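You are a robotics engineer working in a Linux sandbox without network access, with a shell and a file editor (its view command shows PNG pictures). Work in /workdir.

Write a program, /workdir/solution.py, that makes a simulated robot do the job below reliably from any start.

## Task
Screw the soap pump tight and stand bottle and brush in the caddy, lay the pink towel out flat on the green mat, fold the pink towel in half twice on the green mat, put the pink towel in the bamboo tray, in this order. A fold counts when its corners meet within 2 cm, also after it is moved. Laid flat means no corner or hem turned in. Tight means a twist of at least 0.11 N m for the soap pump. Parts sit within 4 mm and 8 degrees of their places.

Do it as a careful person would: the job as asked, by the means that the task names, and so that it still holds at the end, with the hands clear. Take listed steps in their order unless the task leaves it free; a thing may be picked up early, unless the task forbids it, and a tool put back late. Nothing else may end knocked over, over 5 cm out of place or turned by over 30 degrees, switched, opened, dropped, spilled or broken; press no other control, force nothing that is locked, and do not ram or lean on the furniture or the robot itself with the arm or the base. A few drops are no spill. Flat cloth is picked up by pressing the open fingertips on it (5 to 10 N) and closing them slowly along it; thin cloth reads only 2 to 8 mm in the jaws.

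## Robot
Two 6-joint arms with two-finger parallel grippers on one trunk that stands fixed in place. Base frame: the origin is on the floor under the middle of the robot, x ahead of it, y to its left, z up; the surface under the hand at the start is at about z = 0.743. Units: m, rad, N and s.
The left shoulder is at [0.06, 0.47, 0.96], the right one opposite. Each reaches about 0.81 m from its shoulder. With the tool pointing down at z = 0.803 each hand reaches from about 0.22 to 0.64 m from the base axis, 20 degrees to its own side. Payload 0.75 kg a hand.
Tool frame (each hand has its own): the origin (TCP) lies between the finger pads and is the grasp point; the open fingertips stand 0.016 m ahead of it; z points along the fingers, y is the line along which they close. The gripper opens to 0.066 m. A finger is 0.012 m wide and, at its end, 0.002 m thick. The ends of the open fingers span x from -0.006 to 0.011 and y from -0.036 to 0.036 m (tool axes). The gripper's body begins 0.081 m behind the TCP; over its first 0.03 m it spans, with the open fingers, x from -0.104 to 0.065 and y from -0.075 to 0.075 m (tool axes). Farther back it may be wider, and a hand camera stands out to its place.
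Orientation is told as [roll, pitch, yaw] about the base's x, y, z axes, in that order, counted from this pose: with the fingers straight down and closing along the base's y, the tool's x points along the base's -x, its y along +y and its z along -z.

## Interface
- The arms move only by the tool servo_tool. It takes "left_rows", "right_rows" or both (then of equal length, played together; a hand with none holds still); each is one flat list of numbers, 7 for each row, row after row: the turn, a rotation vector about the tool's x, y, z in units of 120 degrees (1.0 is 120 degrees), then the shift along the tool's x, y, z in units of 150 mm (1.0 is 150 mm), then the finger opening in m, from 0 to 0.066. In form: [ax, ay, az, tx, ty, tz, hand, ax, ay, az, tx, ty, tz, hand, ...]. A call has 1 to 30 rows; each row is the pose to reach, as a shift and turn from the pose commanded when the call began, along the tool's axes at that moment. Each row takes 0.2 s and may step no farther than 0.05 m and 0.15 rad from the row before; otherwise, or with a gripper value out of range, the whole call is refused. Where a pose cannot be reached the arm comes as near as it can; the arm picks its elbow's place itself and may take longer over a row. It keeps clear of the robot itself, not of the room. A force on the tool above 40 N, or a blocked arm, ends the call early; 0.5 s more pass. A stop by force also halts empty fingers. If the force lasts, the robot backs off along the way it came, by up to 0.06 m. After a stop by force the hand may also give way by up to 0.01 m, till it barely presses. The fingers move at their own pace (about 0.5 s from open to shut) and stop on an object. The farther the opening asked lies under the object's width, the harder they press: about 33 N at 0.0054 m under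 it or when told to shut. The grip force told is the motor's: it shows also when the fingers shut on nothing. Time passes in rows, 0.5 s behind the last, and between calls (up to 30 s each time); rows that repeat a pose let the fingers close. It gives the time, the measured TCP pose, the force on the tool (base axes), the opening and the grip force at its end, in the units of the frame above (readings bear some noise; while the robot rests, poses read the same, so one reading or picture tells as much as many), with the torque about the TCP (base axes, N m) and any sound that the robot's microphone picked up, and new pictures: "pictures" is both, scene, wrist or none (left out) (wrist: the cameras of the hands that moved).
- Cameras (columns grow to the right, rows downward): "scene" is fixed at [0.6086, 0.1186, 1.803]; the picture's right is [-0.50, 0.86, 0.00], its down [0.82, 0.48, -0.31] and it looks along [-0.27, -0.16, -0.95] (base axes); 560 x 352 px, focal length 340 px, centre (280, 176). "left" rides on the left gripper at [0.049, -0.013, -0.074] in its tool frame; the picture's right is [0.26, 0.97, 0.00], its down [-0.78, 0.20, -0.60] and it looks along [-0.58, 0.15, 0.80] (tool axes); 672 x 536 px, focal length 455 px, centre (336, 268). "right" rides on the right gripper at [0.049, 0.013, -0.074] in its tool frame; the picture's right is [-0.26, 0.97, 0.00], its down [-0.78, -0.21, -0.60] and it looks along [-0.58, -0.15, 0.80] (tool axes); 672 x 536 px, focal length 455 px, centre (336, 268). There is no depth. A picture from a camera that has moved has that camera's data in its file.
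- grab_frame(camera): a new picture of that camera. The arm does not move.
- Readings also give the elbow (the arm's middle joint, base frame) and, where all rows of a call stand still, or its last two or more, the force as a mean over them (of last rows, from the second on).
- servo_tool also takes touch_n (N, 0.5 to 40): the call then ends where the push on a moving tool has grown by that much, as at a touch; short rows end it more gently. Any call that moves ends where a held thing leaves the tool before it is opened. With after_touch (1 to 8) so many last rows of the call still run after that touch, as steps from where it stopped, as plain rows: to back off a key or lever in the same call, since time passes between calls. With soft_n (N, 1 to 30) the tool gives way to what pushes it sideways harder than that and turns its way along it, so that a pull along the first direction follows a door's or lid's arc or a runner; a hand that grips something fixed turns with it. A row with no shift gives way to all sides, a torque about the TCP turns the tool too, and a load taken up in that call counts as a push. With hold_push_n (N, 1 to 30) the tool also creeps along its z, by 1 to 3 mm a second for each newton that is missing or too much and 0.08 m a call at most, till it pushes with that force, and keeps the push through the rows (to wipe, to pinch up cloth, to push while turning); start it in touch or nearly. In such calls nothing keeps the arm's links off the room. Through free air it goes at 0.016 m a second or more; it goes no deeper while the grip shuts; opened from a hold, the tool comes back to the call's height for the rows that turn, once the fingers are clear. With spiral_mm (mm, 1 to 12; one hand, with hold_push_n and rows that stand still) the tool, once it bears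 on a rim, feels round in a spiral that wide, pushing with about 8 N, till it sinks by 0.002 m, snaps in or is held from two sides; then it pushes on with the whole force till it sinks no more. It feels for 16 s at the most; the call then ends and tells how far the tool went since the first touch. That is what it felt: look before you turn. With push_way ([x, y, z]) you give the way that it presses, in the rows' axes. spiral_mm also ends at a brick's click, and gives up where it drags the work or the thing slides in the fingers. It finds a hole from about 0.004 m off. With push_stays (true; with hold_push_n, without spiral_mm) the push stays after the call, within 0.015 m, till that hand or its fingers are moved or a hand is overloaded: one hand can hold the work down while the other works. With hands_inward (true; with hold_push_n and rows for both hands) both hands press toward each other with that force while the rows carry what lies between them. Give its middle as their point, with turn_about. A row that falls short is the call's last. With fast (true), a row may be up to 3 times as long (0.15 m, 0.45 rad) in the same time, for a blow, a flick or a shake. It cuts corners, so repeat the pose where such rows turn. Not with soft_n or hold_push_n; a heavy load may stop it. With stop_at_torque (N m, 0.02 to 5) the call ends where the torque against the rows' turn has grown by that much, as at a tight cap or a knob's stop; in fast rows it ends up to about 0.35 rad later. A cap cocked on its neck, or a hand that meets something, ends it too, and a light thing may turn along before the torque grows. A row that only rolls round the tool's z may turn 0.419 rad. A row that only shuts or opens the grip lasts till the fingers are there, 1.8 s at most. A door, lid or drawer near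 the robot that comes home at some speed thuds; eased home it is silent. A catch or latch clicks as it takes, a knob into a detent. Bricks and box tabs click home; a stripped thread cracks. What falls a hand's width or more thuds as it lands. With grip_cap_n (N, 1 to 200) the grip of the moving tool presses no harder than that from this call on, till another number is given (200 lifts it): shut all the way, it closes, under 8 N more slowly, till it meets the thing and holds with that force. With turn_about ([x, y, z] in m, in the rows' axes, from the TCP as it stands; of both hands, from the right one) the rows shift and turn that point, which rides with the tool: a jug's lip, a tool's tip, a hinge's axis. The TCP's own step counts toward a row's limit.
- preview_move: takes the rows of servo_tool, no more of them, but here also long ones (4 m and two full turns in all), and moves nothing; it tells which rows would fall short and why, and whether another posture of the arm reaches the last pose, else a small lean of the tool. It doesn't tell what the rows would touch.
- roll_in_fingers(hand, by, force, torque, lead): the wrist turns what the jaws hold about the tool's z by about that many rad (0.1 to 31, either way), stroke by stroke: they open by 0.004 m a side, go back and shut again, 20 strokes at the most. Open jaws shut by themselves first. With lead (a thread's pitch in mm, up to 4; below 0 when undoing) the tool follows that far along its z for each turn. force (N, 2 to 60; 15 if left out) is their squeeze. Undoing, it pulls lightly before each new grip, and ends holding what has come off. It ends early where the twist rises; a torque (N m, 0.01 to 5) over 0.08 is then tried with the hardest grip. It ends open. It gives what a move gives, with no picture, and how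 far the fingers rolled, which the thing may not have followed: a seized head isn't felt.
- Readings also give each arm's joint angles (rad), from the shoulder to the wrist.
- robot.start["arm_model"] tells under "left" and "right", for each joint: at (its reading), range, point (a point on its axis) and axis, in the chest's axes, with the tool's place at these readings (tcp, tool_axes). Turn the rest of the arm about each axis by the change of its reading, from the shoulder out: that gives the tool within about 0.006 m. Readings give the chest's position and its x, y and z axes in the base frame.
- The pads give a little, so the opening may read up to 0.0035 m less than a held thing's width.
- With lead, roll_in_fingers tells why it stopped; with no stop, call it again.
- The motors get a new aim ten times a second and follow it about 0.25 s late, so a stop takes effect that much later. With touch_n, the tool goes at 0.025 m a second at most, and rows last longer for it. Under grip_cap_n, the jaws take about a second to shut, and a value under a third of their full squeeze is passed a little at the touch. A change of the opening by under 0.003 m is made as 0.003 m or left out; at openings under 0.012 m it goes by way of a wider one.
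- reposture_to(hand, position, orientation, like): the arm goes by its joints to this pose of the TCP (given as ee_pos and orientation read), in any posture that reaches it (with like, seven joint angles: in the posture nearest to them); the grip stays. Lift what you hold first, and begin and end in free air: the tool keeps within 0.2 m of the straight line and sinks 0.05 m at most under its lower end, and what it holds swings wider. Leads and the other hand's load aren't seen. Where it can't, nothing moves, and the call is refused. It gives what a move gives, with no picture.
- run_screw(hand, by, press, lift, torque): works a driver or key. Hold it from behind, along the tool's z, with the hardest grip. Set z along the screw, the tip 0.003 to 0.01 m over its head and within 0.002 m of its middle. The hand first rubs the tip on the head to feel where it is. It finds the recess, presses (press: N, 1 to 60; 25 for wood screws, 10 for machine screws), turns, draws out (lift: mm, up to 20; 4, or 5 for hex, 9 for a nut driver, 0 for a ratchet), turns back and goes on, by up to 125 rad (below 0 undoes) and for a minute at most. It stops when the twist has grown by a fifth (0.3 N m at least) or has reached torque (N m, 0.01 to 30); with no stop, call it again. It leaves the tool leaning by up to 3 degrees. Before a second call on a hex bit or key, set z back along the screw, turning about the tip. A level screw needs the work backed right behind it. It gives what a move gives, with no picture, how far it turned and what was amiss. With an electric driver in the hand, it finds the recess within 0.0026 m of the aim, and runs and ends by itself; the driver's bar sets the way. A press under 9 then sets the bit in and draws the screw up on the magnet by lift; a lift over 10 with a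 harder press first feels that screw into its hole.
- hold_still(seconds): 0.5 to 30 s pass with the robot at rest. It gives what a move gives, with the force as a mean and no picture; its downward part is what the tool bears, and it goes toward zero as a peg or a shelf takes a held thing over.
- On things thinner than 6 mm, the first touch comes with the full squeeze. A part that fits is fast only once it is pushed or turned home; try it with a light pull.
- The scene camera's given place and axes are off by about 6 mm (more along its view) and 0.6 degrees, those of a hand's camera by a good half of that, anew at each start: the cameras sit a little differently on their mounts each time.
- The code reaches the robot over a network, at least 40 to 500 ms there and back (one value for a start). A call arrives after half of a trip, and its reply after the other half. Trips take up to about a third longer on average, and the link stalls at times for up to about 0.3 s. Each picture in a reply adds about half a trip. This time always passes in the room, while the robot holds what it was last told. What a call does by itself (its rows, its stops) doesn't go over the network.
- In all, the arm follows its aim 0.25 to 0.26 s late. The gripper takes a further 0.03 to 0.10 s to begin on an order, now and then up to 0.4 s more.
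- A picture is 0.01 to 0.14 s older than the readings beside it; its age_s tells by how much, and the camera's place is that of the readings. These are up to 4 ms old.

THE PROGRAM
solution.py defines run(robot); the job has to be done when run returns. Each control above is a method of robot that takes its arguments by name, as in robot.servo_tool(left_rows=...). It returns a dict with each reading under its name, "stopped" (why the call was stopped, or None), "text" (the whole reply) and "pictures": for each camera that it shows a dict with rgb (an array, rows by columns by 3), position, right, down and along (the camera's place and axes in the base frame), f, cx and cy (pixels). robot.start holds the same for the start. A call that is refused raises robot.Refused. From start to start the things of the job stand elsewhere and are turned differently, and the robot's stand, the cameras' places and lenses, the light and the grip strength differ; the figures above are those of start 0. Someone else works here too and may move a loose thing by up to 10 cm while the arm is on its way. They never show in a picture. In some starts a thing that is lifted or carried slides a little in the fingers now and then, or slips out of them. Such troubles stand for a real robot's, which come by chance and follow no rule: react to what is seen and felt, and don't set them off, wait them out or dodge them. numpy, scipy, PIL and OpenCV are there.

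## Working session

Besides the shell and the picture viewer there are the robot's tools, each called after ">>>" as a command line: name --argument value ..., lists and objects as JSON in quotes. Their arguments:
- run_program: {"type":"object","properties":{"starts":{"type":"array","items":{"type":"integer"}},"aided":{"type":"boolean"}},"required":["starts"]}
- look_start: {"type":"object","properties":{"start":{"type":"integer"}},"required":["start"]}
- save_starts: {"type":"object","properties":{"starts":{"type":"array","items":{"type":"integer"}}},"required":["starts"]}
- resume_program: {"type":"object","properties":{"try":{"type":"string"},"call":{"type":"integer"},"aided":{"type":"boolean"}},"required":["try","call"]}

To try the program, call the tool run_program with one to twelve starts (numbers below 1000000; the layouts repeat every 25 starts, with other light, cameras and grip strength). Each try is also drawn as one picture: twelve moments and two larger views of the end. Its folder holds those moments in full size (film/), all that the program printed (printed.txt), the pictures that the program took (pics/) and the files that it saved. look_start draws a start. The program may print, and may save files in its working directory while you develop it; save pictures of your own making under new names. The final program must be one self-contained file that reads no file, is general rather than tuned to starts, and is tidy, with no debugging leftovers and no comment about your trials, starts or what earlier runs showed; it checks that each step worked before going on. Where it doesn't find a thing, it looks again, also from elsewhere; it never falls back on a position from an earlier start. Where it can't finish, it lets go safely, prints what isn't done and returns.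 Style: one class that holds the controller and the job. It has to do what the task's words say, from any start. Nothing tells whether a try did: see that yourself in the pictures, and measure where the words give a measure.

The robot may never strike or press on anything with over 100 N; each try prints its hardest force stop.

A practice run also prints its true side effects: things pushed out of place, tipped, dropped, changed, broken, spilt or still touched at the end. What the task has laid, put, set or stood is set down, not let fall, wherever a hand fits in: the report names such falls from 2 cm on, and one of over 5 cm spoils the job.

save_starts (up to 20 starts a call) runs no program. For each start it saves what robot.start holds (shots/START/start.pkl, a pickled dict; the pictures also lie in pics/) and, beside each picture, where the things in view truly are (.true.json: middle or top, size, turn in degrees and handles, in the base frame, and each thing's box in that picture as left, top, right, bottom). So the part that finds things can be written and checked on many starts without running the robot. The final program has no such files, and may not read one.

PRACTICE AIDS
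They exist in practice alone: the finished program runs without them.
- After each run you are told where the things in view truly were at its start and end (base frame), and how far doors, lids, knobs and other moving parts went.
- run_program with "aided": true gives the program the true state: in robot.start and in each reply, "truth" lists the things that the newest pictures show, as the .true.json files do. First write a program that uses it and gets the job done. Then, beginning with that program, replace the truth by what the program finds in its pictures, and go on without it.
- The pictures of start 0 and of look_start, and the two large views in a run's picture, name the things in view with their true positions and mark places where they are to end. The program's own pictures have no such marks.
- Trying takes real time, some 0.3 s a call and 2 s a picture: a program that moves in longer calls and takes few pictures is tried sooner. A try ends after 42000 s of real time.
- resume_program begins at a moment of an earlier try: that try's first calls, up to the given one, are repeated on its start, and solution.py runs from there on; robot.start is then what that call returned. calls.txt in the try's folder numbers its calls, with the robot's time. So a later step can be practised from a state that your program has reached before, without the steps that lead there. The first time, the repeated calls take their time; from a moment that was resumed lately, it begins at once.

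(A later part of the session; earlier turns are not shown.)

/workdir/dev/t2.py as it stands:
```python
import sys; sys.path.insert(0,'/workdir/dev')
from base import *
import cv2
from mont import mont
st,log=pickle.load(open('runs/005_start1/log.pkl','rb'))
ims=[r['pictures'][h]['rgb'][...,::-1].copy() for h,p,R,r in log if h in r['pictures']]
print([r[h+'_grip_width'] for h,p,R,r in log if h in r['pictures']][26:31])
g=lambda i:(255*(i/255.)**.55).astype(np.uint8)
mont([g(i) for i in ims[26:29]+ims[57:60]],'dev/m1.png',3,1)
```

```bash
cd /workdir/dev; cat src/c_cloth.py; sed -n 1,250p src/p_towel.py
```

```text
# ---------------------------------------------------------------- the towel in pictures

def finger_mask(view):
    """The part of a hand camera's picture that its own fingers hide."""
    mask = np.zeros(view.rgb.shape[:2], np.uint8)
    if view.name != "scene":
        for edges in finger_edges(view.opening).reshape(2, 3, 2, 3):
            ends = project(view.mount, edges)
            far = ends[:, 0] + 2000 * unit(ends[:, 1] - ends[:, 0])
            cv2.fillConvexPoly(mask, cv2.convexHull(np.int32([ends[0, 0], ends[2, 0], far[0], far[2]])), 1)
    return cv2.dilate(mask, np.ones((13, 13), np.uint8)) > 0


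def pink_mask(view):
    bright, red, blue = colours(view.rgb, view.white)
    pink = (red > 0.12) & (red + blue > 0.14) & (blue > -0.12) & (bright * np.expm1(red) > 0.05)
    return (opened(pink, 3) > 0) & ~finger_mask(view)


def cloth_map(views, z):
    """Two maps of the table: where the towel is, and where it surely is not. Later views overrule earlier ones."""
    cloth, bare = np.zeros((2,) + GRID.shape[:2], bool)
    for view in views:
        pixels = project(view, GRID + z * UP)
        pink = pink_mask(view)
        bright = colours(view.rgb, view.white)[0]
        clear = ((green_mask(view.rgb) > 0) | (bright > 0.5)) & ~finger_mask(view)
        known = cv2.morphologyEx((clear | pink).astype(np.uint8), cv2.MORPH_CLOSE, np.ones((7, 7), np.uint8))
        known = within(pink, pixels) & (sample(known.astype(np.float32), pixels) > 0.99)
        pink = sample(pink.astype(np.float32), pixels) > 0.5
        cloth, bare = np.where(known, pink, cloth), np.where(known, ~pink, bare)
    parts = blobs(cloth, 150)
    if not parts:
        raise RuntimeError("the towel is not in view")
    return binary_fill_holes(parts[0]), bare


def cloth_tip(cloth, direction, near=None):
    """The point of the cloth that lies farthest in a direction, and the way from it into the cloth."""
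    points = GRID[cloth]
    if near is not None:
        points = points[norm(points[:, :2] - near[:2]) < 0.06]
    if len(points) < 50:
        raise RuntimeError("the towel's corner is not in view")
    for _ in range(2):
        tip = points[np.argsort(points @ direction)[-3:]].mean(0)
        direction = unit(tip - points[norm(points - tip) < 0.035].mean(0))
        points = points[norm(points - tip) < 0.05]
    return tip, -direction


def edge_strength(view, start, direction, z):
    """How clearly an edge runs across the cloth from a point, about in a direction."""
    image = np.log(cv2.GaussianBlur(view.rgb.sum(2, dtype=np.float32), (0, 0), 0.6) + 10)
    inside = cv2.erode(pink_mask(view).astype(np.uint8), np.ones((5, 5), np.uint8)).astype(np.float32)
    best = 0.0
    for angle in heading(direction) + np.radians(np.arange(-14, 15, 2)):
        pixels = project(view, at_height(start, z) + np.arange(0.015, 0.06, 0.002)[:, None, None] * level(angle)
                         + np.arange(-0.006, 0.0061, 0.002)[:, None] * level(angle + np.pi / 2))
        weight = sample(inside, pixels).min(1)
        best = max(best, np.ptp(np.diff(sample(image, pixels), axis=1).T @ weight / (weight.sum() + 3)))
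    return best


def top_flap(view, middle):
    """Of a towel laid down by two opposite corners: the side on which the upper flap's tip lies, and that tip.

    The upper flap's edge runs on across the lower one from the notch between the two tips."""
    cloth = cloth_map([view], MAT_Z + LAYER)[0]
    tips = {hand: cloth_tip(cloth & (SIDE[hand] * (GRID[..., 1] - middle) > 0), level(np.pi - 0.35 * SIDE[hand]))[0]
            for hand in HANDS}
    rim = GRID[tuple(np.int32(outline(cloth)).T[::-1])]
    span = tips["left"] - tips["right"]
    share, depth = (rim - tips["right"]) @ span / (span @ span), (rim - tips["right"]) @ np.cross(unit(span), UP)
    notch = rim[np.argmax(np.where((share > 0.2) & (share < 0.8) & (depth < 0.11), depth, -1))]
    hand = max(HANDS, key=lambda hand: edge_strength(view, notch, notch - tips[hand], MAT_Z + LAYER))
    return hand, tips[hand]


def sheet_of(cloth):
    """The smallest rectangle round the cloth: its pose and size, and the cloth's own corners in it."""
    points = GRID[cloth] + MAT_Z * UP
    axes = about_z(wrap(np.radians(cv2.minAreaRect(np.float32(points[:, :2]))[2]), np.pi / 2))
    local = points @ axes
    low, high = np.percentile(local, [0.5, 99.5], axis=0)
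    corners = {(i, k): points[np.argsort(local @ [i, k, 0])[-3:]].mean(0) for i in (-1, 1) for k in (-1, 1)}
    return SimpleNamespace(middle=axes @ (low + high) / 2, axes=axes, size=(high - low)[:2] / 0.99 + CELL,
                           corners=corners, points=points, area=len(points) * CELL ** 2)


def corner_angle(sheet, corner):
    """The angle between the cloth's two edges at a corner."""
    distance = norm(sheet.points - sheet.corners[corner])
    return np.sum((distance > 0.04) & (distance < 0.08)) * CELL ** 2 / ((0.08 ** 2 - 0.04 ** 2) / 2)


def has_open_edge(sheet, side):
    """Whether a whole long edge with two free corners lies on the near (-1) or far (1) side."""
    length = norm(sheet.corners[side, 1] - sheet.corners[side, -1])
    return (sheet.area > 0.58 * TOWEL.prod() and abs(length - TOWEL[1] + 0.015) < 0.035
            and all(1.25 < corner_angle(sheet, (side, k)) < 2.0 for k in (-1, 1)))


def lies_flat(sheet):
    """Whether the cloth shows the towel's full size, with four sharp corners."""
    gaps = [norm(corner - sheet.middle - sheet.axes @ [i * TOWEL[0] / 2, k * TOWEL[1] / 2, 0])
            for (i, k), corner in sheet.corners.items()]
    return sheet.area > 0.975 * TOWEL.prod() and max(gaps) < 0.016


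def stack_corner(view, guess, ways):
    """Near a guess, between hems that face two ways: the corner of the top layer, and that of all layers together.

    Seen from the top layer outward, its hem is the first place where the picture darkens sharply."""
    steps = np.arange(-0.08, 0.06, 0.0005)
    pixels = project(view, guess + steps[:, None, None] * ways[0] + steps[:, None] * ways[1])
    shade = np.log(sample(view.rgb.sum(2, dtype=np.float32), pixels) + 10)
    bare = sample(pink_mask(view).astype(np.float32), pixels) < 0.5
    if bare[40:70, 40:70].mean() > 0.3 or bare[-30:, -30:].mean() < 0.7:
        raise RuntimeError("the towel's corner is not where it should be")
    hems = []
    for shade, bare in ((shade.T, bare.T), (shade, bare)):
        fall = np.maximum(-gaussian_filter(shade, (3, 1.3), order=(0, 1)), 0)
        sharp = fall - (np.roll(fall, 5, 1) + np.roll(fall, -5, 1)) / 2 > 0.016
        last = np.argmax(bare & (steps > -0.05), 1)
        hems.append(steps[[np.minimum(np.argmax((sharp | bare) & (steps > -0.05), 1) + 2, last), last]])
    corners = np.full((2, 2), -0.025)
    for k in (0, 1) * 3:
        along = steps - corners[0, 1 - k]
        for layer, band in enumerate((np.abs(along + 0.015) < 0.01, np.abs(along + 0.024) < 0.012)):
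            places, reach = hems[k][layer, band], along[band]
            half = len(places) // 2
            slant = np.median((places[-half:] - places[:half]) / (reach[-half:] - reach[:half]))
            corners[layer, k] = np.clip(np.median(places - np.clip(slant, -0.2, 0.2) * reach), -0.04, 0.055)
    return guess + corners[0] @ ways, guess + corners.max(0) @ ways


def lowest_ray(view):
    """The line of sight to the lowest point of the hanging towel."""
    parts = blobs(pink_mask(view), 500)
    if not parts:
        raise RuntimeError("the towel slipped from the fingers")
    ray = unit(rays(view, outline(parts[0])))
    return view.position, unit(ray[np.argsort(ray[:, 2])[:8]].mean(0))


def hanging_middle(view, tip, way, height):
    """The hanging towel's tip, shifted across a way of approach toward the middle of the cloth within a height over it."""
    ray = rays(view, np.argwhere(pink_mask(view))[::7, ::-1])
    offsets = view.position + ray * ((tip - view.position) @ way / (ray @ way))[:, None] - tip
    across = np.cross(way, UP)
    aside = np.r_[0, offsets[(offsets[:, 2] < height) & (norm(offsets) < 0.07)] @ across]
    return tip + np.clip(aside.mean(), -0.016, 0.016) * across


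def meeting_point(lines, weights):
    """The point nearest to several lines, each given as (origin, direction)."""
    across = [weight * (np.eye(3) - np.outer(way, way)) for (_, way), weight in zip(lines, weights)]
    return np.linalg.solve(sum(across), sum(matrix @ origin for matrix, (origin, _) in zip(across, lines)))

    # ------------------------------------------------------------ holding cloth

    def fingertip(self, hand):
        position, axes = self.goal(hand)
        return position + axes @ FINGERTIP

    def spin(self, hand):
        """How far the hand is rolled against the plane of its arm."""
        arm = self.arm[hand]
        return -arm.goal[5] * arm.links.sense[5] - arm.goal[3] * arm.links.sense[3] * np.cos(arm.goal[4])

    def unleaned(self, hand):
        """The tool's axes as they are turned now, but with the fingers straight down."""
        axes = self.goal(hand)[1]
        return turn(turn_between(axes[:, 2], -UP)) @ axes

    def reaching(self, hand, tip, axes):
        """These tool axes, swung outward just enough for the fingertips to reach a point."""
        hinge = level(self.outward(hand, tip) - np.pi / 2)
        for lean in np.radians(np.arange(0, 120, 3)):
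            leaned = turn(lean * hinge) @ axes
            if self.within_reach(hand, tip - leaned @ FINGERTIP, leaned):
                return leaned
        raise RuntimeError(f"the {hand} hand cannot reach {np.round(tip, 3)}")

    def pinch_axes(self, hand, tip, closing, freedom=0.0, roll=0.0, margin=0.016, slant=0.0):
        """A tool that closes about along a heading; roll lowers the finger that lies toward that heading."""
        out = self.outward(hand, tip)
        options = sorted(((lean, off, flip) for lean in np.radians(np.arange(-20, 53, 4)) for flip in (0, np.pi)
                          for off in np.linspace(-freedom, freedom, 7 if freedom else 1)),
                         key=lambda option: abs(option[0] - slant) + 0.7 * abs(option[1]) + 0.1 * option[2])
        for margin, roll in ((margin, roll), (margin / 2, roll), (0.003, roll), (0.003, roll / 2), (0.0, 0.0)):
            for lean, off, flip in options:
                yaw = out + wrap(closing + off - np.pi / 2 - out, np.pi)
                axes = turn(roll * level(closing + off + np.pi / 2)) @ tool_axes(yaw + flip, lean, yaw)
                if abs(wrap(yaw + flip - out)) < 2.2 and all(
                        self.has_room(tip + 0.012 * UP + shift * level(closing) - axes @ FINGERTIP, axes, 0.0, None, margin, hand)
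                        for shift in (-0.012, 0.012)):
                    return axes
        raise RuntimeError(f"the {hand} hand cannot reach {np.round(tip, 3)}")

    def trace(self, tips, axes=None, step=0.03, **options):
        """Leads the fingertips of one or both hands through lists of points, in step with each other."""
        legs = {hand: [] for hand in tips}
        for hand, points in tips.items():
            joints = self.arm[hand].goal
            for point, frame in zip(points, axes[hand] if axes else [self.unleaned(hand)] * len(points)):
                frame = self.reaching(hand, point, frame)
                leg = np.array([joints] + self.line(hand, point - frame @ FINGERTIP, frame, step / 3, joints))
                legs[hand].append(leg)
                joints = leg[-1]
        counts = [round(max(max(1, (len(leg) - 1) * max(1 / 3, np.abs(np.diff(leg, axis=0)).max() / 0.28)) for leg in both))
                  for both in zip(*legs.values())]
        return self.follow({hand: [row for leg, count in zip(legs[hand], counts) for row in resampled(leg, count)]
                            for hand in tips}, **options)

    def carry_cloth(self, tips, axes=None, step=0.04):
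        stopped = self.trace(tips, axes, step)
        if not all(self.holds_cloth(hand) for hand in tips):
            raise RuntimeError("the towel slipped from the fingers")
        if stopped:
            raise RuntimeError("the towel could not be moved")

    def come_over(self, grips):
        """Brings open hands through free air to above their grips."""
        paths = {}
        for hand, grip in grips.items():
            top = at_height(grip.middles[0], SAFE_Z)
            frame = self.reaching(hand, top, grip.axes)
            paths[hand] = self.arc(hand, self.solve(hand, top - frame @ FINGERTIP, frame))
        self.follow(paths, dict.fromkeys(grips, OPEN))
        for hand in grips:
            if not self.arm[hand].sure:
                self.resync(hand)

    def rise(self, *hands):
        self.trace({hand: [at_height(self.fingertip(hand), max(SAFE_Z, self.fingertip(hand)[2]))] for hand in hands}, step=0.045)

    def slide_fingers(self, middles, opening, **options):
        """Moves the fingers steadily to an opening while their middle goes through points, one for each row."""
        paths, openings = {}, {}
        for hand, points in middles.items():
            arm, axes = self.arm[hand], self.reaching(hand, points[-1], self.goal(hand)[1])
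            paths[hand] = [self.line(hand, point - axes @ FINGERTIP, axes)[-1] for point in [*points, points[-1], points[-1]]]
            openings[hand] = np.r_[np.linspace(arm.opening, opening, len(points) + 1)[1:], opening, opening]
        return self.follow(paths, openings, free=False, **options)

    def press(self, tips, axes, firm):
        """Lowers the fingertips toward points until they press on something. Returns how much higher they aim then."""
        give = {hand: firm * PRESS * np.clip((norm((tip - self.arm[hand].links.shoulder)[:2]) / 0.52) ** 2, 0.65, 1.2)
                for hand, tip in tips.items()}
        rise = {hand: -give[hand] for hand in tips}
        for _ in range(4):
            stopped = self.trace({hand: [tip + rise[hand] * UP] for hand, tip in tips.items()},
                                 {hand: [frame] for hand, frame in axes.items()}, 0.008, free=False)
            if stopped:
                return {hand: self.fingertip(hand)[2] - tip[2] - give[hand] for hand, tip in tips.items()}
            errors = {hand: self.pose(hand)[0][2] - self.goal(hand)[0][2] - give[hand] for hand in tips}
            self.say("press", mm(list(errors.values())), "rise", mm(list(rise.values())), [mm(self.pose(hand)[0] - self.goal(hand)[0]).tolist() for hand in tips])
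            rise = {hand: rise[hand] + errors[hand] for hand in tips}
            if all(errors[hand] > -0.35 * give[hand] for hand in tips):
                break
        return rise

    def shut(self, hands, rows, force):
        """Closes the fingers steadily while the arms stand still."""
        tracks = {hand: np.c_[np.tile(self.arm[hand].command, (rows + 3, 1)),
                              np.r_[np.linspace(self.arm[hand].opening, 0, rows + 1), 0, 0]] for hand in hands}
        for hand in hands:
            self.arm[hand].opening = 0.0
        self.play(tracks, grip_cap_n=force)

    def pinch(self, grips, force=200):
        """Presses the open fingertips on the cloth, closes them along it, and lifts them a little."""
        axes = {hand: grip.axes for hand, grip in grips.items()}
        span = max(grip.span for grip in grips.values())
        self.trace({hand: grip.middles[0] + np.outer([0.04, 0.015], UP) for hand, grip in grips.items()},
                   {hand: [axes[hand]] * 2 for hand in grips}, openings=dict.fromkeys(grips, span))
        rise = self.press({hand: grip.middles[0] for hand, grip in grips.items()}, axes, max(grip.firm for grip in grips.values()))
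        sweeps = any(len(grip.middles) > 2 for grip in grips.values())
        stopped = self.slide_fingers({hand: grip.middles[1:] + rise[hand] * UP for hand, grip in grips.items()},
                                     0.0 if sweeps else span, grip_cap_n=200)
        if stopped or not sweeps:
            self.shut(grips, 3 if sweeps else 9, force)
        self.say("drift", [mm(placed(self.pose(h), FINGERTIP) - g.middles[-1]).tolist() for h, g in grips.items()]); self.mark("shut")
        self.trace({hand: [self.fingertip(hand) + grip.lift] for hand, grip in grips.items()},
                   {hand: [axes[hand]] for hand in grips}, 0.015, free=False)
        for hand in grips:
            if not self.arm[hand].sure:
                self.resync(hand)
        self.say("width", [float(mm(self.width(hand))) for hand in grips]); self.mark("lifted")
        return all(self.holds_cloth(hand) for hand in grips)

    def top_grip(self, hand, point, closing, freedom, layers):
        """A grip in which both fingers gather the cloth between them."""
        axes = self.pinch_axes(hand, at_height(point, MAT_Z), closing, freedom)
        point = at_height(point, MAT_Z + layers * LAYER + 0.005 * abs(axes[2, 0]))
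        return SimpleNamespace(middles=np.array([point, point]), axes=axes, span=0.054, lift=0.03 * UP, firm=1.0)

    def edge_grip(self, hand, edge, outward, span=0.058, roll=0.06, height=0.0055, freedom=0.0):
        """A grip in which one finger holds the cloth down to a height while the other sweeps its edge up against it."""
        edge = at_height(edge, MAT_Z)
        axes = self.pinch_axes(hand, edge - 0.035 * outward, heading(outward), freedom, roll)
        across = axes[:, 1] * np.sign(axes[:, 1] @ outward)
        inner = at_height(edge + 0.009 * unit(at_height(across, 0)) - span * across, MAT_Z + 0.005 * abs(axes[2, 0]))
        middles = [inner + opening / 2 * across + max(height, -opening * across[2]) * UP for opening in np.linspace(span, 0, 11)]
        return SimpleNamespace(middles=np.array(middles), axes=axes, span=span, lift=0.03 * (UP - outward), firm=1.0)

    def holds_cloth(self, hand):
        return 0.0001 < self.width(hand) < 0.03

    def lay_down(self, ends, way, drop, axes=None):
        """Lifts the held cloth, which hangs down by a drop, and lays it down behind the hands as they go one way to their ends."""
        axes = axes or {hand: self.unleaned(hand) for hand in ends}
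        starts = {hand: at_height(end - (drop + 0.055) * way, MAT_Z + drop + 0.02) for hand, end in ends.items()}
        self.carry_cloth({hand: [at_height(self.fingertip(hand), start[2] + 0.03), start + 0.035 * UP, start]
                          for hand, start in starts.items()}, {hand: [self.unleaned(hand), axes[hand], axes[hand]] for hand in ends})
        self.tw()
        self.carry_cloth({hand: [starts[hand] + 0.07 * way - 0.04 * UP, end - 0.03 * way + 0.02 * UP, end]
                          for hand, end in ends.items()}, {hand: [axes[hand]] * 3 for hand in ends}, 0.025)
        self.tw()

    def release_cloth(self, ways, opening, stroke=0.0):
        """Opens the hands so that the finger on one side moves away and the other follows by a stroke, and lifts them."""
        across = {hand: at_height(self.goal(hand)[1][:, 1], 0) for hand in ways}
        shifts = np.linspace(0, opening / 2 + stroke, 6)[1:, None]
        self.slide_fingers({hand: self.fingertip(hand) + shifts * np.sign(across[hand] @ way) * across[hand]
                            for hand, way in ways.items()}, opening)
        self.rise(*ways)

    def viewpoint(self, hand, target, distance, slant, bearing=None):
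        """The tool's pose from which its camera looks at a target, as steeply as the arm allows."""
        camera = self.arm[hand].camera
        bearing = self.outward(hand, target) if bearing is None else bearing
        for slant in np.arange(slant, 1.7, 0.05):
            ahead, axes = tool_axes(bearing, slant)[:, 2], tool_axes(bearing, slant - 0.62)
            axes = turn(turn_between(axes @ camera.axes[:, 2], ahead)) @ axes
            position = target - distance * ahead - axes @ camera.position
            if self.within_reach(hand, position, axes):
                return position, axes
        raise RuntimeError(f"the {hand} hand cannot look at {np.round(target, 3)}")

    def watch(self, hand, target, distance, slant=0.4, bearing=None):
        self.travel(hand, *self.viewpoint(hand, target, distance, slant, bearing), OPEN)
        return self.look(hand)

    def inspect(self, spots):
        """For each hand, a picture of its spot from straight above."""
        self.follow({hand: self.arc(hand, self.solve(hand, *self.viewpoint(hand, at_height(spot, MAT_Z), 0.3, 0.0, 0.0)))
                     for hand, spot in spots.items()}, dict.fromkeys(spots, OPEN))
        return {hand: self.look(hand) for hand in spots}

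    def on_mat(self, x, y, z=0.0):
        return at_height(self.mat, MAT_Z) + about_z(self.mat[2]) @ [x, y, z]

    def survey(self, layers=1):
        """The towel as the scene camera shows it with the arms out of the way."""
        self.park(*HANDS)
        sheet = sheet_of(cloth_map([self.look("scene")], MAT_Z + LAYER * (layers + 1) / 4)[0])
        self.say("sheet", mm(sheet.middle), mm(sheet.size), "area %.3f" % (sheet.area / TOWEL.prod()), np.round([corner_angle(sheet, c) for c in sheet.corners], 2), [has_open_edge(sheet, s) for s in (-1, 1)], lies_flat(sheet)); self.tw()
        return sheet

    # ------------------------------------------------------------ spreading the towel

    def grab_heap(self, sheet):
        """Takes a heap by the tip that sticks out most, a folded towel by its top layer. Returns the hand that holds it."""
        middle, folded = sheet.points.mean(0), sheet.area > 0.85 * sheet.size.prod()
        hand = "left" if middle[1] > 0.05 else "right"
        for attempt in range(4):
            cloth = cloth_map([self.watch(hand, middle, 0.42)], MAT_Z + 0.008)[0]
            if attempt == 0 and not folded:
                points = GRID[cloth]
                far = points[np.argmax(norm(points - points.mean(0)))]
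                tip, inward = cloth_tip(cloth, unit(far - points.mean(0)), far)
                place = tip + 0.028 * inward, heading(inward) + np.pi / 2, 0.6, 1
            else:
                depth = cv2.distanceTransform(cloth.astype(np.uint8), cv2.DIST_L2, 5) * CELL
                points = GRID[depth > min(0.01 + 0.015 * attempt + 0.035 * folded, 0.8 * depth.max())]
                point = points[np.argmin(norm(points - [0.4, 0.2 * SIDE[hand], 0]))]
                place = point, self.outward(hand, point) + np.pi / 2, 0.4, min(TOWEL.prod() / sheet.area, 4)
            self.say("heap", attempt, mm(place[0]))
            try:
                grip = self.top_grip(hand, *place)
            except RuntimeError:
                continue
            if self.pinch({hand: grip}):
                return hand
        raise RuntimeError("the towel could not be picked up")

    def take_lowest_corner(self, holder, taker, bite):
        """Lifts the towel clear by one hand, and the other takes its lowest corner from below. Returns how far down that hung."""
        side = SIDE[holder]
        below = np.array([0.38, 0.1 * side, 0.99])
        self.carry_cloth({holder: [at_height(below, 1.08), at_height(below, 1.45)]}, step=0.045)
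        for aside in (0.0, -0.5, 0.4):
            view = self.watch(taker, below, 0.38, 1.5, 1.65 * side)
            if pink_mask(view).sum() < 4000:
                self.carry_cloth({holder: [at_height(below, 1.3)]})
                view = self.look(taker)
            first, plumb = lowest_ray(view), (self.fingertip(holder), UP)
            tip = meeting_point([first, plumb], [1, 0.01])
            axes = tool_axes(self.outward(taker, tip) + aside * side, np.pi / 2)
            self.swing(taker, tip - 0.03 * UP - 0.16 * axes[:, 2], axes)
            tip = meeting_point([first, plumb, lowest_ray(self.look(taker))], [1, 0.01, 3])
            self.move(taker, tip - 0.015 * UP - 0.075 * axes[:, 2], step=0.025)
            view = self.look(taker)
            tip = meeting_point([first, plumb, lowest_ray(view)], [1, 0.01, 3])
            aim = hanging_middle(view, tip, axes[:, 2], bite) + 0.004 * axes[:, 2] - PAD_X * axes[:, 0]
            self.say("tip", mm(tip), mm(aim - tip)); self.tw()
```

```bash
cd /workdir/dev; sed -n 251,530p src/p_towel.py; cat src/z_run.py
```

```text
            path = self.line(taker, aim - 0.015 * UP, step=0.025)
            self.follow({taker: path + path[-1:] + self.line(taker, aim + bite * UP, step=0.014, start=path[-1])})
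            self.set_fingers(taker, 0.0, 4, grip_cap_n=200)
            self.say("length", int(1000 * norm(tip - plumb[0])), "width", mm(self.width(taker))); self.tw()
            if self.holds_cloth(taker):
                return norm(tip - plumb[0])
            self.move(taker, tip - 0.13 * axes[:, 2], opening=OPEN)
        raise RuntimeError("the towel's corner could not be taken")

    def side_by_side(self, holder):
        """Brings the hands from one over the other to the same height, the fingers down."""
        ends, paths = {}, {}
        self.carry_cloth({holder: [self.fingertip(holder) + [0, 0.04 * SIDE[holder], -0.09]]})
        for hand in HANDS:
            tip = np.array([0.36, 0.15 * SIDE[hand], 1.1])
            axes = self.reaching(hand, tip, self.unleaned(hand))
            ends[hand] = self.solve(hand, tip - axes @ FINGERTIP, axes)
        count = max(len(self.arc(hand, ends[hand])) for hand in HANDS)
        stopped = self.follow({hand: resampled(np.array([self.arm[hand].goal, ends[hand]]), count) for hand in HANDS})
        if stopped or not all(self.holds_cloth(hand) for hand in HANDS):
            raise RuntimeError("the towel slipped from the fingers")

    def take_diagonal(self, sheet):
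        """Passes the towel from hand to hand until they hold opposite corners. Returns the span that makes it taut."""
        hand, span = self.grab_heap(sheet), 0.465
        for enough, bite in ((0.49, 0.024), (0.455, 0.024), (0.45, 0.024), (1.0, 0.06), (1.0, 0.024), (0.45, 0.024), (0.43, 0.024)):
            other = HANDS[hand == "left"]
            length = self.take_lowest_corner(hand, other, bite)
            if length > 0.37:
                self.side_by_side(hand)
            else:
                self.carry_cloth({hand: [self.fingertip(other) + length * np.array([0, 0.65 * SIDE[hand], 0.5])]})
            if length > enough:
                return span
            self.set_fingers(hand, OPEN)
            hand, span = other, 0.487
        raise RuntimeError("the towel's corners were not found")

    def lay_out(self, side, span, height, drop, axes=None):
        """Lays the towel on the mat by the corners of a long edge, which ends on the near (-1) or far (1) side."""
        ahead = np.clip(0.4 - self.mat[0], -0.02, 0.02) + side * (drop - TOWEL[0] / 2)
        self.lay_down({hand: self.on_mat(ahead, SIDE[hand] * span / 2 - 0.019, height) for hand in HANDS},
                      side * level(self.mat[2]), drop, axes)
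        self.release_cloth({hand: np.array([side, 0.5 * SIDE[hand], 0]) for hand in HANDS}, 0.04, 0.02)
        self.laid_by = side

    def shake_out(self, sheet):
        """Finds opposite corners, lays the towel down by them, and changes one for a corner of a long edge."""
        span, middle = self.take_diagonal(sheet), self.mat[1] - 0.03
        self.lay_down({hand: np.array([0.51, middle + SIDE[hand] * span / 2, MAT_Z + 0.02]) for hand in HANDS}, level(0), 0.25)
        hand, tip = top_flap(self.look("scene"), middle)
        self.release_cloth({hand: level(SIDE[hand] * np.pi / 2)}, 0.05)
        for _ in range(3):
            view = self.watch(hand, at_height(tip, MAT_Z), 0.33)
            tip, inward = cloth_tip(cloth_map([view], MAT_Z + 0.005)[0], level(SIDE[hand] * np.radians(160)), tip)
            self.say("flap", hand, mm(tip), inward)
            if self.pinch({hand: self.edge_grip(hand, tip + 0.006 * inward, -inward, 0.054, freedom=0.6)}):
                return self.lay_out(-1, 0.39, 0.016, 0.278)
        raise RuntimeError("the towel's corner could not be picked up")

    def lift_edge(self, corners, side):
        """Takes a long edge by its two corners. Returns the way along it."""
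        along = unit(corners["left"] - corners["right"])
        grips = {hand: self.edge_grip(hand, corners[hand] - SIDE[hand] * INSET * along, side * np.cross(along, UP))
                 for hand in HANDS}
        self.come_over(grips)
        if not self.pinch(grips):
            self.trace({hand: [grip.middles[-1] + 0.008 * UP] for hand, grip in grips.items()})
            self.release_cloth(dict.fromkeys(HANDS, side * np.cross(along, UP)), 0.04, 0.03)
            raise RuntimeError("the towel's corners could not be picked up")
        self.tw()
        return along

    def lay_again(self, sheet, side):
        """Lifts the towel by the two free corners of a long edge, so that whatever is turned in falls open."""
        along = self.lift_edge({hand: sheet.corners[side, SIDE[hand]] for hand in HANDS}, side)
        span = min(norm(self.fingertip("left") - self.fingertip("right")) + 0.02, TOWEL[1] + 0.008 - 2 * INSET)
        swing = about_z(self.mat[2] + np.pi / 2 - heading(along))
        self.lay_out(side, span, 0.012, 0.255, {hand: swing @ self.unleaned(hand) for hand in HANDS})

    def spread_towel(self):
        """Returns the towel once it lies flat on the mat."""
        side = 1
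        for _ in range(6):
            sheet = self.survey()
            if lies_flat(sheet) and np.all(np.abs(sheet.points - self.on_mat(0, 0))[:, :2] < MAT_HALF + 0.004):
                return sheet
            sides = [one for one in (side, -side) if has_open_edge(sheet, one)]
            if sides:
                self.lay_again(sheet, sides[0])
            else:
                self.shake_out(sheet)
            side = -sides[0] if sides else 1
        raise RuntimeError("the towel does not come to lie flat")

    def drop_towel(self):
        """After a step has failed: lowers what the hands still hold onto the mat, and lets go."""
        holding = [hand for hand in HANDS if self.arm[hand].opening == 0]
        for hand in HANDS:
            if hand not in holding:
                self.set_fingers(hand, OPEN)
                self.rise(hand)
                self.park(hand)
        if holding:
            self.rise(*holding)
            apart = (len(holding) - 1) * 0.13
            self.trace({hand: [self.on_mat(0, SIDE[hand] * (apart or 0.08), height) for height in (0.3, 0.05)] for hand in holding})
            self.release_cloth({hand: SIDE[hand] * level(np.pi / 2) for hand in holding}, OPEN)

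    # ------------------------------------------------------------ folding the towel

    def check_fold(self, bases, ways, layers, limit):
        """Looks down on the corners of a fold, whose lowest layer is expected at these places, and makes sure that they meet.

        Returns for each the corner of all layers together."""
        corners = {}
        for hand, view in self.inspect(bases).items():
            base = at_height(bases[hand], MAT_Z + 0.75 * layers * LAYER)
            top, corners[hand] = stack_corner(view, base - 0.005 * ways[hand].sum(0), ways[hand])
            seen, known = ways[hand] @ (corners[hand] - top), ways[hand] @ (base - top)
            gap = norm(np.where(seen > layers * LAYER / 2, seen, np.minimum(known, seen)))
            self.say("gap", hand, view.n, [mm(v).tolist() for v in (top, corners[hand], base, seen, known, gap)]); self.mark("check")
            if gap > limit:
                raise RuntimeError(f"the corners of the folded towel lie {1000 * gap:.0f} mm apart")
        return corners

    def fold_long(self, sheet):
        """Carries the far corners over onto the near ones. Returns the near edge's corners."""
        first = self.lift_edge({hand: sheet.corners[1, SIDE[hand]] for hand in HANDS}, 1)
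        along, middle = unit(sheet.corners[-1, 1] - sheet.corners[-1, -1]), (sheet.corners[-1, 1] + sheet.corners[-1, -1]) / 2
        across, paths = np.cross(along, UP), {}
        for hand in HANDS:
            start = self.fingertip(hand)
            end = middle + (SIDE[hand] * (0.216 - INSET) - 0.004) * along + (0.053 if self.laid_by > 0 else 0.043) * across
            paths[hand] = [at_height(start + share * (end - start), MAT_Z + height)
                           for share, height in ((0.3, 0.085), (0.55, 0.095), (0.8, 0.06), (0.95, 0.028), (1, 0.018))]
        swing = about_z(heading(along) - heading(first))
        self.carry_cloth(paths, {hand: [swing @ self.unleaned(hand)] * 5 for hand in HANDS}, 0.02)
        self.release_cloth(dict.fromkeys(HANDS, -across), 0.05)
        return self.check_fold({hand: middle + SIDE[hand] * TOWEL[1] / 2 * along + 0.005 * across for hand in HANDS},
                               {hand: np.array([-across, SIDE[hand] * along]) for hand in HANDS}, 2, 0.0205)

    def fold_across(self, corners):
        """Carries the left end of the doubled towel over onto its right end. Returns the place of its four corners."""
        along = unit(corners["left"] - corners["right"])
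        across = np.cross(along, UP)
        grips = {"left": self.edge_grip("left", corners["left"] + 0.055 * across - 0.002 * along, along, 0.058, 0.17, 0.0115)}
        self.park("right")
        self.come_over(grips)
        if not self.pinch(grips):
            raise RuntimeError("the towel could not be picked up")
        axes = self.unleaned("left")
        apex = np.array([self.fingertip("left")[0], 0.235, MAT_Z + 0.22])
        self.carry_cloth({"left": [at_height(self.fingertip("left"), MAT_Z + 0.14), apex, apex - 0.06 * along - 0.02 * UP]},
                         {"left": [axes] * 3}, 0.025)
        base = sheet_of(cloth_map([self.look("scene")], MAT_Z + LAYER)[0] & (GRID[..., 1] < 0.06))
        ways, axes = -base.axes.T[[1, 0]], about_z(heading(base.axes[:, 1]) - heading(along)) @ axes
        corner = base.corners[-1, -1] + 0.003 * ways.sum(0)
        self.say("base", mm(corner), mm(base.size)); self.mark("apex")
        end = at_height(corner - np.array([0.046, 0.058]) @ ways, MAT_Z + 0.028)
        self.carry_cloth({"left": [end - 0.03 * ways[0] + 0.025 * UP, end, end]}, {"left": [axes] * 3}, 0.02)
        self.follow({"left": [self.arm["left"].goal]})
        self.release_cloth({"left": ways[0]}, self.width("left") + 0.03, 0.027)
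        self.park("left")
        return self.check_fold({"right": corner}, {"right": ways}, 4, 0.021)["right"]

    # ------------------------------------------------------------ putting the towel away

    def find_tray(self):
        """The middle of the tray's floor, and its axes with x pointing away from the robot."""
        if not (self.notice(self.look("scene"), TRAY)
                or self.notice(self.watch("right", self.on_mat(0, -0.39), 0.45, 0.1, 0.0), TRAY)):
            raise RuntimeError("the bamboo tray was not found")
        origin, frame = self.things[TRAY.name]
        return origin + 0.006 * UP, about_z(wrap(heading(frame[:, 0]), np.pi))

    def take_stack(self, sheet, corner):
        """Sets the fingers on the mat on both sides of the four corners, slides them up to the hems, and gathers them."""
        inward = unit(sheet.axes[:, 0] + sheet.axes[:, 1])
        slant, force = self.how
        middles = at_height(corner, MAT_Z) + np.outer([0.02, 0.029], inward)
        axes = self.pinch_axes("right", middles[1], heading(inward) + np.pi / 2, margin=0.008, slant=slant)
        grip = SimpleNamespace(middles=middles + 0.005 * abs(axes[2, 0]) * UP, axes=axes, span=OPEN,
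                               lift=0.025 * (UP + 0.3 * inward), firm=0.4)
        self.say("corner", mm(corner), mm(grip.middles[-1]), axes[:, 2]); self.mark("before")
        self.come_over({"right": grip})
        if not self.pinch({"right": grip}, force):
            raise RuntimeError("the folded towel could not be picked up")
        return grip

    def stow(self, corner):
        """Lifts the folded towel by its four corners and lays it in the tray, the open end away from the robot."""
        sheet = self.survey(4)
        if sheet.area > 0.31 * TOWEL.prod():
            raise RuntimeError("the towel's layers do not lie on each other")
        floor, frame = self.find_tray()
        grip = self.take_stack(sheet, corner)
        here, swing = at_height(grip.middles[-1], MAT_Z), frame @ about_z(np.pi / 2) @ sheet.axes.T
        pull, drop = unit(here - sheet.middle), 0.135 + norm(here - sheet.middle)
        pitched = turn(0.45 * np.cross(pull, UP)) @ grip.axes
        self.carry_cloth({"right": [here - 0.04 * pull + 0.14 * UP, here - 0.06 * pull + (drop + 0.04) * UP]},
                         {"right": [pitched] * 2}, 0.025)
        self.mark("hanging")
        middle = floor + frame @ [-0.01, 0.003, 0]
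        end = middle + swing @ (grip.middles[-1] - sheet.middle)
        path = [at_height(end, floor[2] + height) - back * swing @ pull
                for back, height in ((drop, drop + 0.04), (drop - 0.005, drop - 0.005), (0.1, 0.105), (0.03, 0.035))]
        self.carry_cloth({"right": path + [end + 0.006 * UP]}, {"right": [swing @ pitched] * 3 + [swing @ grip.axes] * 2}, 0.025)
        self.mark("over")
        self.slide_fingers({"right": [end + 0.004 * UP] * 5}, 0.058)
        self.rise("right")
        self.check_stowed(middle + swing @ (corner - sheet.middle), floor, frame)

    def check_stowed(self, corner, floor, frame):
        """Makes sure that the corners still meet and that all of the towel lies within the tray's rim."""
        view, ways = self.inspect({"right": corner})["right"], np.array([frame[:, 0], -frame[:, 1]])
        top, outer = stack_corner(view, corner - 0.005 * ways.sum(0), ways)
        self.say("gap tray", view.n, [mm(v).tolist() for v in (top, outer, corner, ways @ (outer - top), norm(outer - top))]); self.mark("moved")
        self.side_looks(top)  #dev
        if norm(outer - top) > 0.018:
            raise RuntimeError("the corners of the folded towel have shifted")
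        sheet = self.survey(4)
        if self.notice(self.look("scene"), TRAY, track=True):
            floor, frame = self.things[TRAY.name]
        reach = np.percentile(np.abs((sheet.points - floor) @ frame)[:, :2], 99.5, axis=0)
        self.say("reach", mm(reach))
        if sheet.area > 0.31 * TOWEL.prod() or np.any(reach > TRAY_HALF + 0.008):
            raise RuntimeError("the towel does not lie folded within the tray")

    def put_towel_away(self):
        self.steps_done = 3
        sheet = self.spread_towel()
        self.steps_done = 4
        self.note_flat()  #dev
        corners = self.fold_long(sheet)
        corner = self.fold_across(corners)
        self.steps_done = 5
        self.stow(corner)
        self.steps_done = 6

    # ------------------------------------------------------------ the whole job

    def persist(self, recover, step, *arguments, attempts=4):
        """Does a step. Where it fails, gets the hands free and begins the step anew."""
        for attempt in range(1, attempts + 1):
            try:
                return step(*arguments)
            except Exception as failure:
                self.trouble(failure)  #dev
                print(f"Attempt {attempt} to {STEPS[self.steps_done]} failed: {failure}.")
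                try:
                    recover()
                except Exception:
                    self.stand_down()
        raise RuntimeError(f"{attempts} attempts have failed")

    def stand_down(self):
        """Opens both hands, and takes them up and out of the way."""
        self.cargo = None
        for hand in HANDS:
            with suppress(Exception):
                self.set_fingers(hand, OPEN)
                self.rise(hand)
                self.park(hand)

    def work(self):
        try:
            self.persist(self.stand_down, self.calibrate, attempts=2)
            self.fill_caddy()
            self.persist(self.drop_towel, self.put_towel_away, attempts=6)
            print("The job is done.")
        except Exception as failure:
            self.stand_down()
            print(f"Stopped: {failure}. Not done: {'; '.join(STEPS[self.steps_done:])}.")


def run(robot):
    Job(robot).work()
```

```bash
cd /workdir; for r in 004 008 012 017 020 021 022 023 024 025 026 027; do d=$(ls -d runs/${r}_* | head -1); echo $d $(stat -c '%y' $d/printed.txt | cut -c1-19) $(stat -c '%w' $d | cut -c1-19); done; ls -la --time-style=full-iso dev/src; uptime; cat /tmp/t2.py; cat /tmp/t3.py; cat dev/mock.py dev/pk.py
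```

```text
runs/004_start0 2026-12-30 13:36:38 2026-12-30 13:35:24
runs/008_start0 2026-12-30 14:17:36 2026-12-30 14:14:33
runs/012_start0 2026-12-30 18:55:02 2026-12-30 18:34:58
runs/017_start0 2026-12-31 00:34:33 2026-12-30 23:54:46
runs/020_start0 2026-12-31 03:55:29 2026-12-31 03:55:27
runs/021_start100 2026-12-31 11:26:48 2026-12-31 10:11:39
runs/022_start109 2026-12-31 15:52:17 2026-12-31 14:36:30
runs/023_start100 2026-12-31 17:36:10 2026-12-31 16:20:57
runs/024_start107 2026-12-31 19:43:24 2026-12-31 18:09:43
runs/025_start100 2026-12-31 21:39:12 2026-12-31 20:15:40
runs/026_start124 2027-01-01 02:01:06 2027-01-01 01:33:46
runs/027_start213 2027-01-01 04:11:06 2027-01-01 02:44:26
total 132
drwxr-xr-x 2 agent agent  4096 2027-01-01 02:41:17.818959632 +0000 .
drwxr-xr-x 7 agent agent  4096 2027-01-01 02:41:18.014231172 +0000 ..
-rw-r--r-- 1 agent agent 13325 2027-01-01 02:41:17.818290032 +0000 a_head.py
-rw-r--r-- 1 agent agent 13144 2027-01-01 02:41:17.818159542 +0000 b_things.py
-rw-r--r-- 1 agent agent  8451 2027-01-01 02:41:17.818567622 +0000 c_cloth.py
-rw-r--r-- 1 agent agent 17543 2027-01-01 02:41:17.818959632 +0000 j_motion.py
-rw-r--r-- 1 agent agent 24312 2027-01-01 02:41:17.818833352 +0000 m_things.py
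-rw-r--r-- 1 agent agent 31504 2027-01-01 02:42:05.989633971 +0000 p_towel.py
-rw-r--r-- 1 agent agent    40 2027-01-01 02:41:17.819032072 +0000 z_run.py
 05:34:15 up 1 day, 19:46,  0 users,  load average: 0.00, 0.02, 0.00
import sys,json,glob,time,traceback; sys.path.insert(0,'/workdir/dev')
from mock import *
lib.fit_outline=lambda v,s,p,*a,**k:(p,1)
class M2(Mock):
    def notice(s,v,sh,track=0):
        if sh is PUMP and s.things[PUMP.name][1][2,2]>.9: s.things[PUMP.name]=(at_height(s.things[PUMP.name][0],MAT_Z),about_z(heading(s.things[PUMP.name][1][:,0])))
        return True
    def seen(s,*a): pass
    def truth_line(s,*a): pass
    def pose(s,h): return s.goal(h)
    def width(s,h): return (.049 if h=='right' else s.w) if s.arm[h].opening==0 else s.arm[h].opening
    def close_on(s,sh,*a): s.w=sh.width; s.o.append('%s %d/%d'%(sh.name[-4:],np.degrees(np.arccos(-a[1][2,2])),np.degrees(s.spin('left')))); return super().close_on(sh,*a)
    def drawn(s,*a): return False
    def resync(s,h): pass
    def recover(s): pass
    def trouble(s,e): raise e
    def roll(s,h,a,*p,**o):
        s.arm[h].command=s.arm[h].goal.copy(); s.n+=1
        if s.n>3: return .1,'tight'
        s.arm[h].goal=s.arm[h].goal+np.r_[np.zeros(5),a*s.arm[h].links.sense[5]]; return a,None
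    def roll_room(s,h): s.arm[h].command=s.arm[h].goal.copy(); return super().roll_room(h)
for st in range(25):
    T={t['name']:t for t in json.load(open(glob.glob(f'/workdir/shots/{st}/pics/*scene*.true.json')[0]))['things']}
    if any(n not in T for n in('soap pump','soap bottle','nail brush','stone caddy')): continue
    j=M2((*T['green mat']['top'][:2],0)); j.loud=st==int(sys.argv[1]); t0=time.time(); j.reading={'right_contact_force':0}; j.o=[]; j.n=0
    P=lambda n:at_height(T[n]['centre'],.74)
    R=about_z(np.radians(T['soap pump']['yaw']-49))@about_y(1.79)@about_z(1.32)
    j.things={'caddy':(P('stone caddy'),about_z(np.radians(T['stone caddy']['yaw']+90))),'soap bottle':(P('soap bottle'),np.eye(3)),'brush':(P('nail brush'),np.eye(3)),'soap pump':(at_height(np.array(T['soap pump']['centre'])-R@[.0055,0,.0215],.7595),R)}
    try:
        j.fill_caddy()
        print(st,'ok t=%.0f cpu %.1f'%(j.t,time.time()-t0),j.o,'maxstep %.2f'%np.abs(np.diff(j.trail['left'],axis=0)).max())
    except Failure as e:
        print(st,'FAIL',e,[f.name for f in traceback.extract_tb(e.__traceback__)],j.o)
import sys; sys.path.insert(0,'/workdir/dev')
from mock import *
Mock.resync=lambda s,h:None
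Mock.side_looks=lambda s,top:s.watch('right',top,.22,.95,1.5)
def mask(x,y,sx,sy,yaw=0):
    L=(GRID-[x,y,0])@about_z(yaw); return (abs(L[...,0])<sx/2)&(abs(L[...,1])<sy/2)
for k,mat in enumerate([(.38,-.005,0),(.43,.045,0),(.43,-.005,0),(.38,.045,0)]*3):
    j=Mock(mat); j.loud=k==int(sys.argv[1]); j.scene=None
    j.things={FILLED.name:(j.on_mat(-.08,.315,0.0),about_z(k))}
    j.notice=lambda *a,**k:True; j.things['tray']=(j.on_mat(-.01,-.39,-.003),np.eye(3))
    xc=mat[0]+np.clip(.4-mat[0],-.022,.022); yc=mat[1]-.01; yaw=[0,.1,-.1][k//4]
    lib.stack_corner=lambda v,g,w:(g-.004*w[0]-.002*w[1],g+.005*w[0])
    try:
        corners=j.fold_long(sheet_of(mask(xc,yc,.297,.435,yaw))); j.say('--- fold2')
        heap=mask(xc-.08,.045,.155,.22,yaw); base=mask(xc-.08,.045,.155,.22,yaw); lib.cloth_map=lambda v,z:(heap,~heap)
        c=j.fold_across(corners); j.say('--- stow')
        j.how=(-.28,10); chk=j.check_stowed
        def check(c,fl,fr):
            heap[:]=mask(*fl[:2],.22,.16); chk(c,fl,fr)
        j.check_stowed=check; j.stow(c)
        print(k,round(j.t),'maxstep',[round(np.abs(np.diff(j.trail[h],axis=0)).max(),2) for h in HANDS])
    except RuntimeError as e:
        import traceback; print(k,e,[f.name for f in traceback.extract_tb(e.__traceback__)])
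"""kinematic dry run: perfect arms, no pictures"""
import sys,pickle; sys.path.insert(0,'/workdir/dev')
import lib; from lib import *
np.set_printoptions(precision=3,suppress=True,linewidth=170)
lib.mm=mm=lambda v: np.round(np.asarray(v)*1000,1)
class Mock(Job):
    def __init__(s,mat=(.38,-.005,0)):
        super().__init__(SimpleNamespace(start=pickle.load(open('/workdir/shots/0/start.pkl','rb')))); s.mat=np.array(mat); s.t=0; s.variant=0; s.loud=True
        for h in HANDS: s.arm[h].goal=PARK_POSTURE.copy(); s.arm[h].sure=True
        s.trail={h:[] for h in HANDS}
    def say(s,*a):
        if s.loud: print('[%.1f]'%s.t,*a)
    def tw(s): return {'own_corners':[s.on_mat(x,y-.02) for x in(-.14,.14) for y in (-.215,.215)]}
    def state(s,n): pass
    def mark(s,n): pass
    def joints(s,h): return s.arm[h].goal
    def pose(s,h): p,R=s.goal(h); return p+.005*UP,R
    def read_joints(s,h): return s.arm[h].goal
    def width(s,h): return max(s.arm[h].opening,.003)
    def play(s,tracks,**o): s.t+=.2*len(next(iter(tracks.values())))+.7
    def follow(s,paths,openings=None,free=True,**o):
        n=max(map(len,paths.values())); s.t+=.2*n+.7
        for h,p in paths.items():
            p=np.array([s.arm[h].goal]+list(p)); s.trail[h]+=list(p); s.arm[h].goal=p[-1]
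            if openings and h in openings: s.arm[h].opening=float(np.ravel(openings[h])[-1])
            P,R=s.goal(h); s.say(h,len(p)-1,'tip',mm(P+R@FINGERTIP),'lean %.0f'%np.degrees(np.arccos(-R[2,2])),'q',p[-1],'maxstep %.2f'%np.abs(np.diff(p,axis=0)).max())
    def look(s,name):
        s.t+=.4
        v=s.hand_view(name,s.joints(name)) if name!='scene' else SimpleNamespace(name=name)
        v.n=0; return v
import sys,pickle,cv2,numpy as np
sys.path.insert(0,'/workdir/dev')
from lib import *
def load(run):
    vs=pickle.load(open(f'/workdir/runs/{run}/views.pkl','rb')); out=[]
    for d in vs:
        v=SimpleNamespace(**d); v.rgb=cv2.imread(f'/workdir/runs/{run}/v/%03d_%s.png'%(v.n,v.name))[...,::-1].copy(); out.append(v)
    return out
def tile(ims,cols,scale=1.0,out='/workdir/dev/m1.png'):
    h=max(i.shape[0] for i in ims); w=max(i.shape[1] for i in ims); rows=-(-len(ims)//cols)
    M=np.zeros((rows*h,cols*w,3),np.uint8)
    for k,i in enumerate(ims): M[k//cols*h:k//cols*h+i.shape[0],k%cols*w:k%cols*w+i.shape[1]]=i
    cv2.imwrite(out,cv2.resize(M,None,fx=scale,fy=scale,interpolation=cv2.INTER_AREA)[...,::-1])
```

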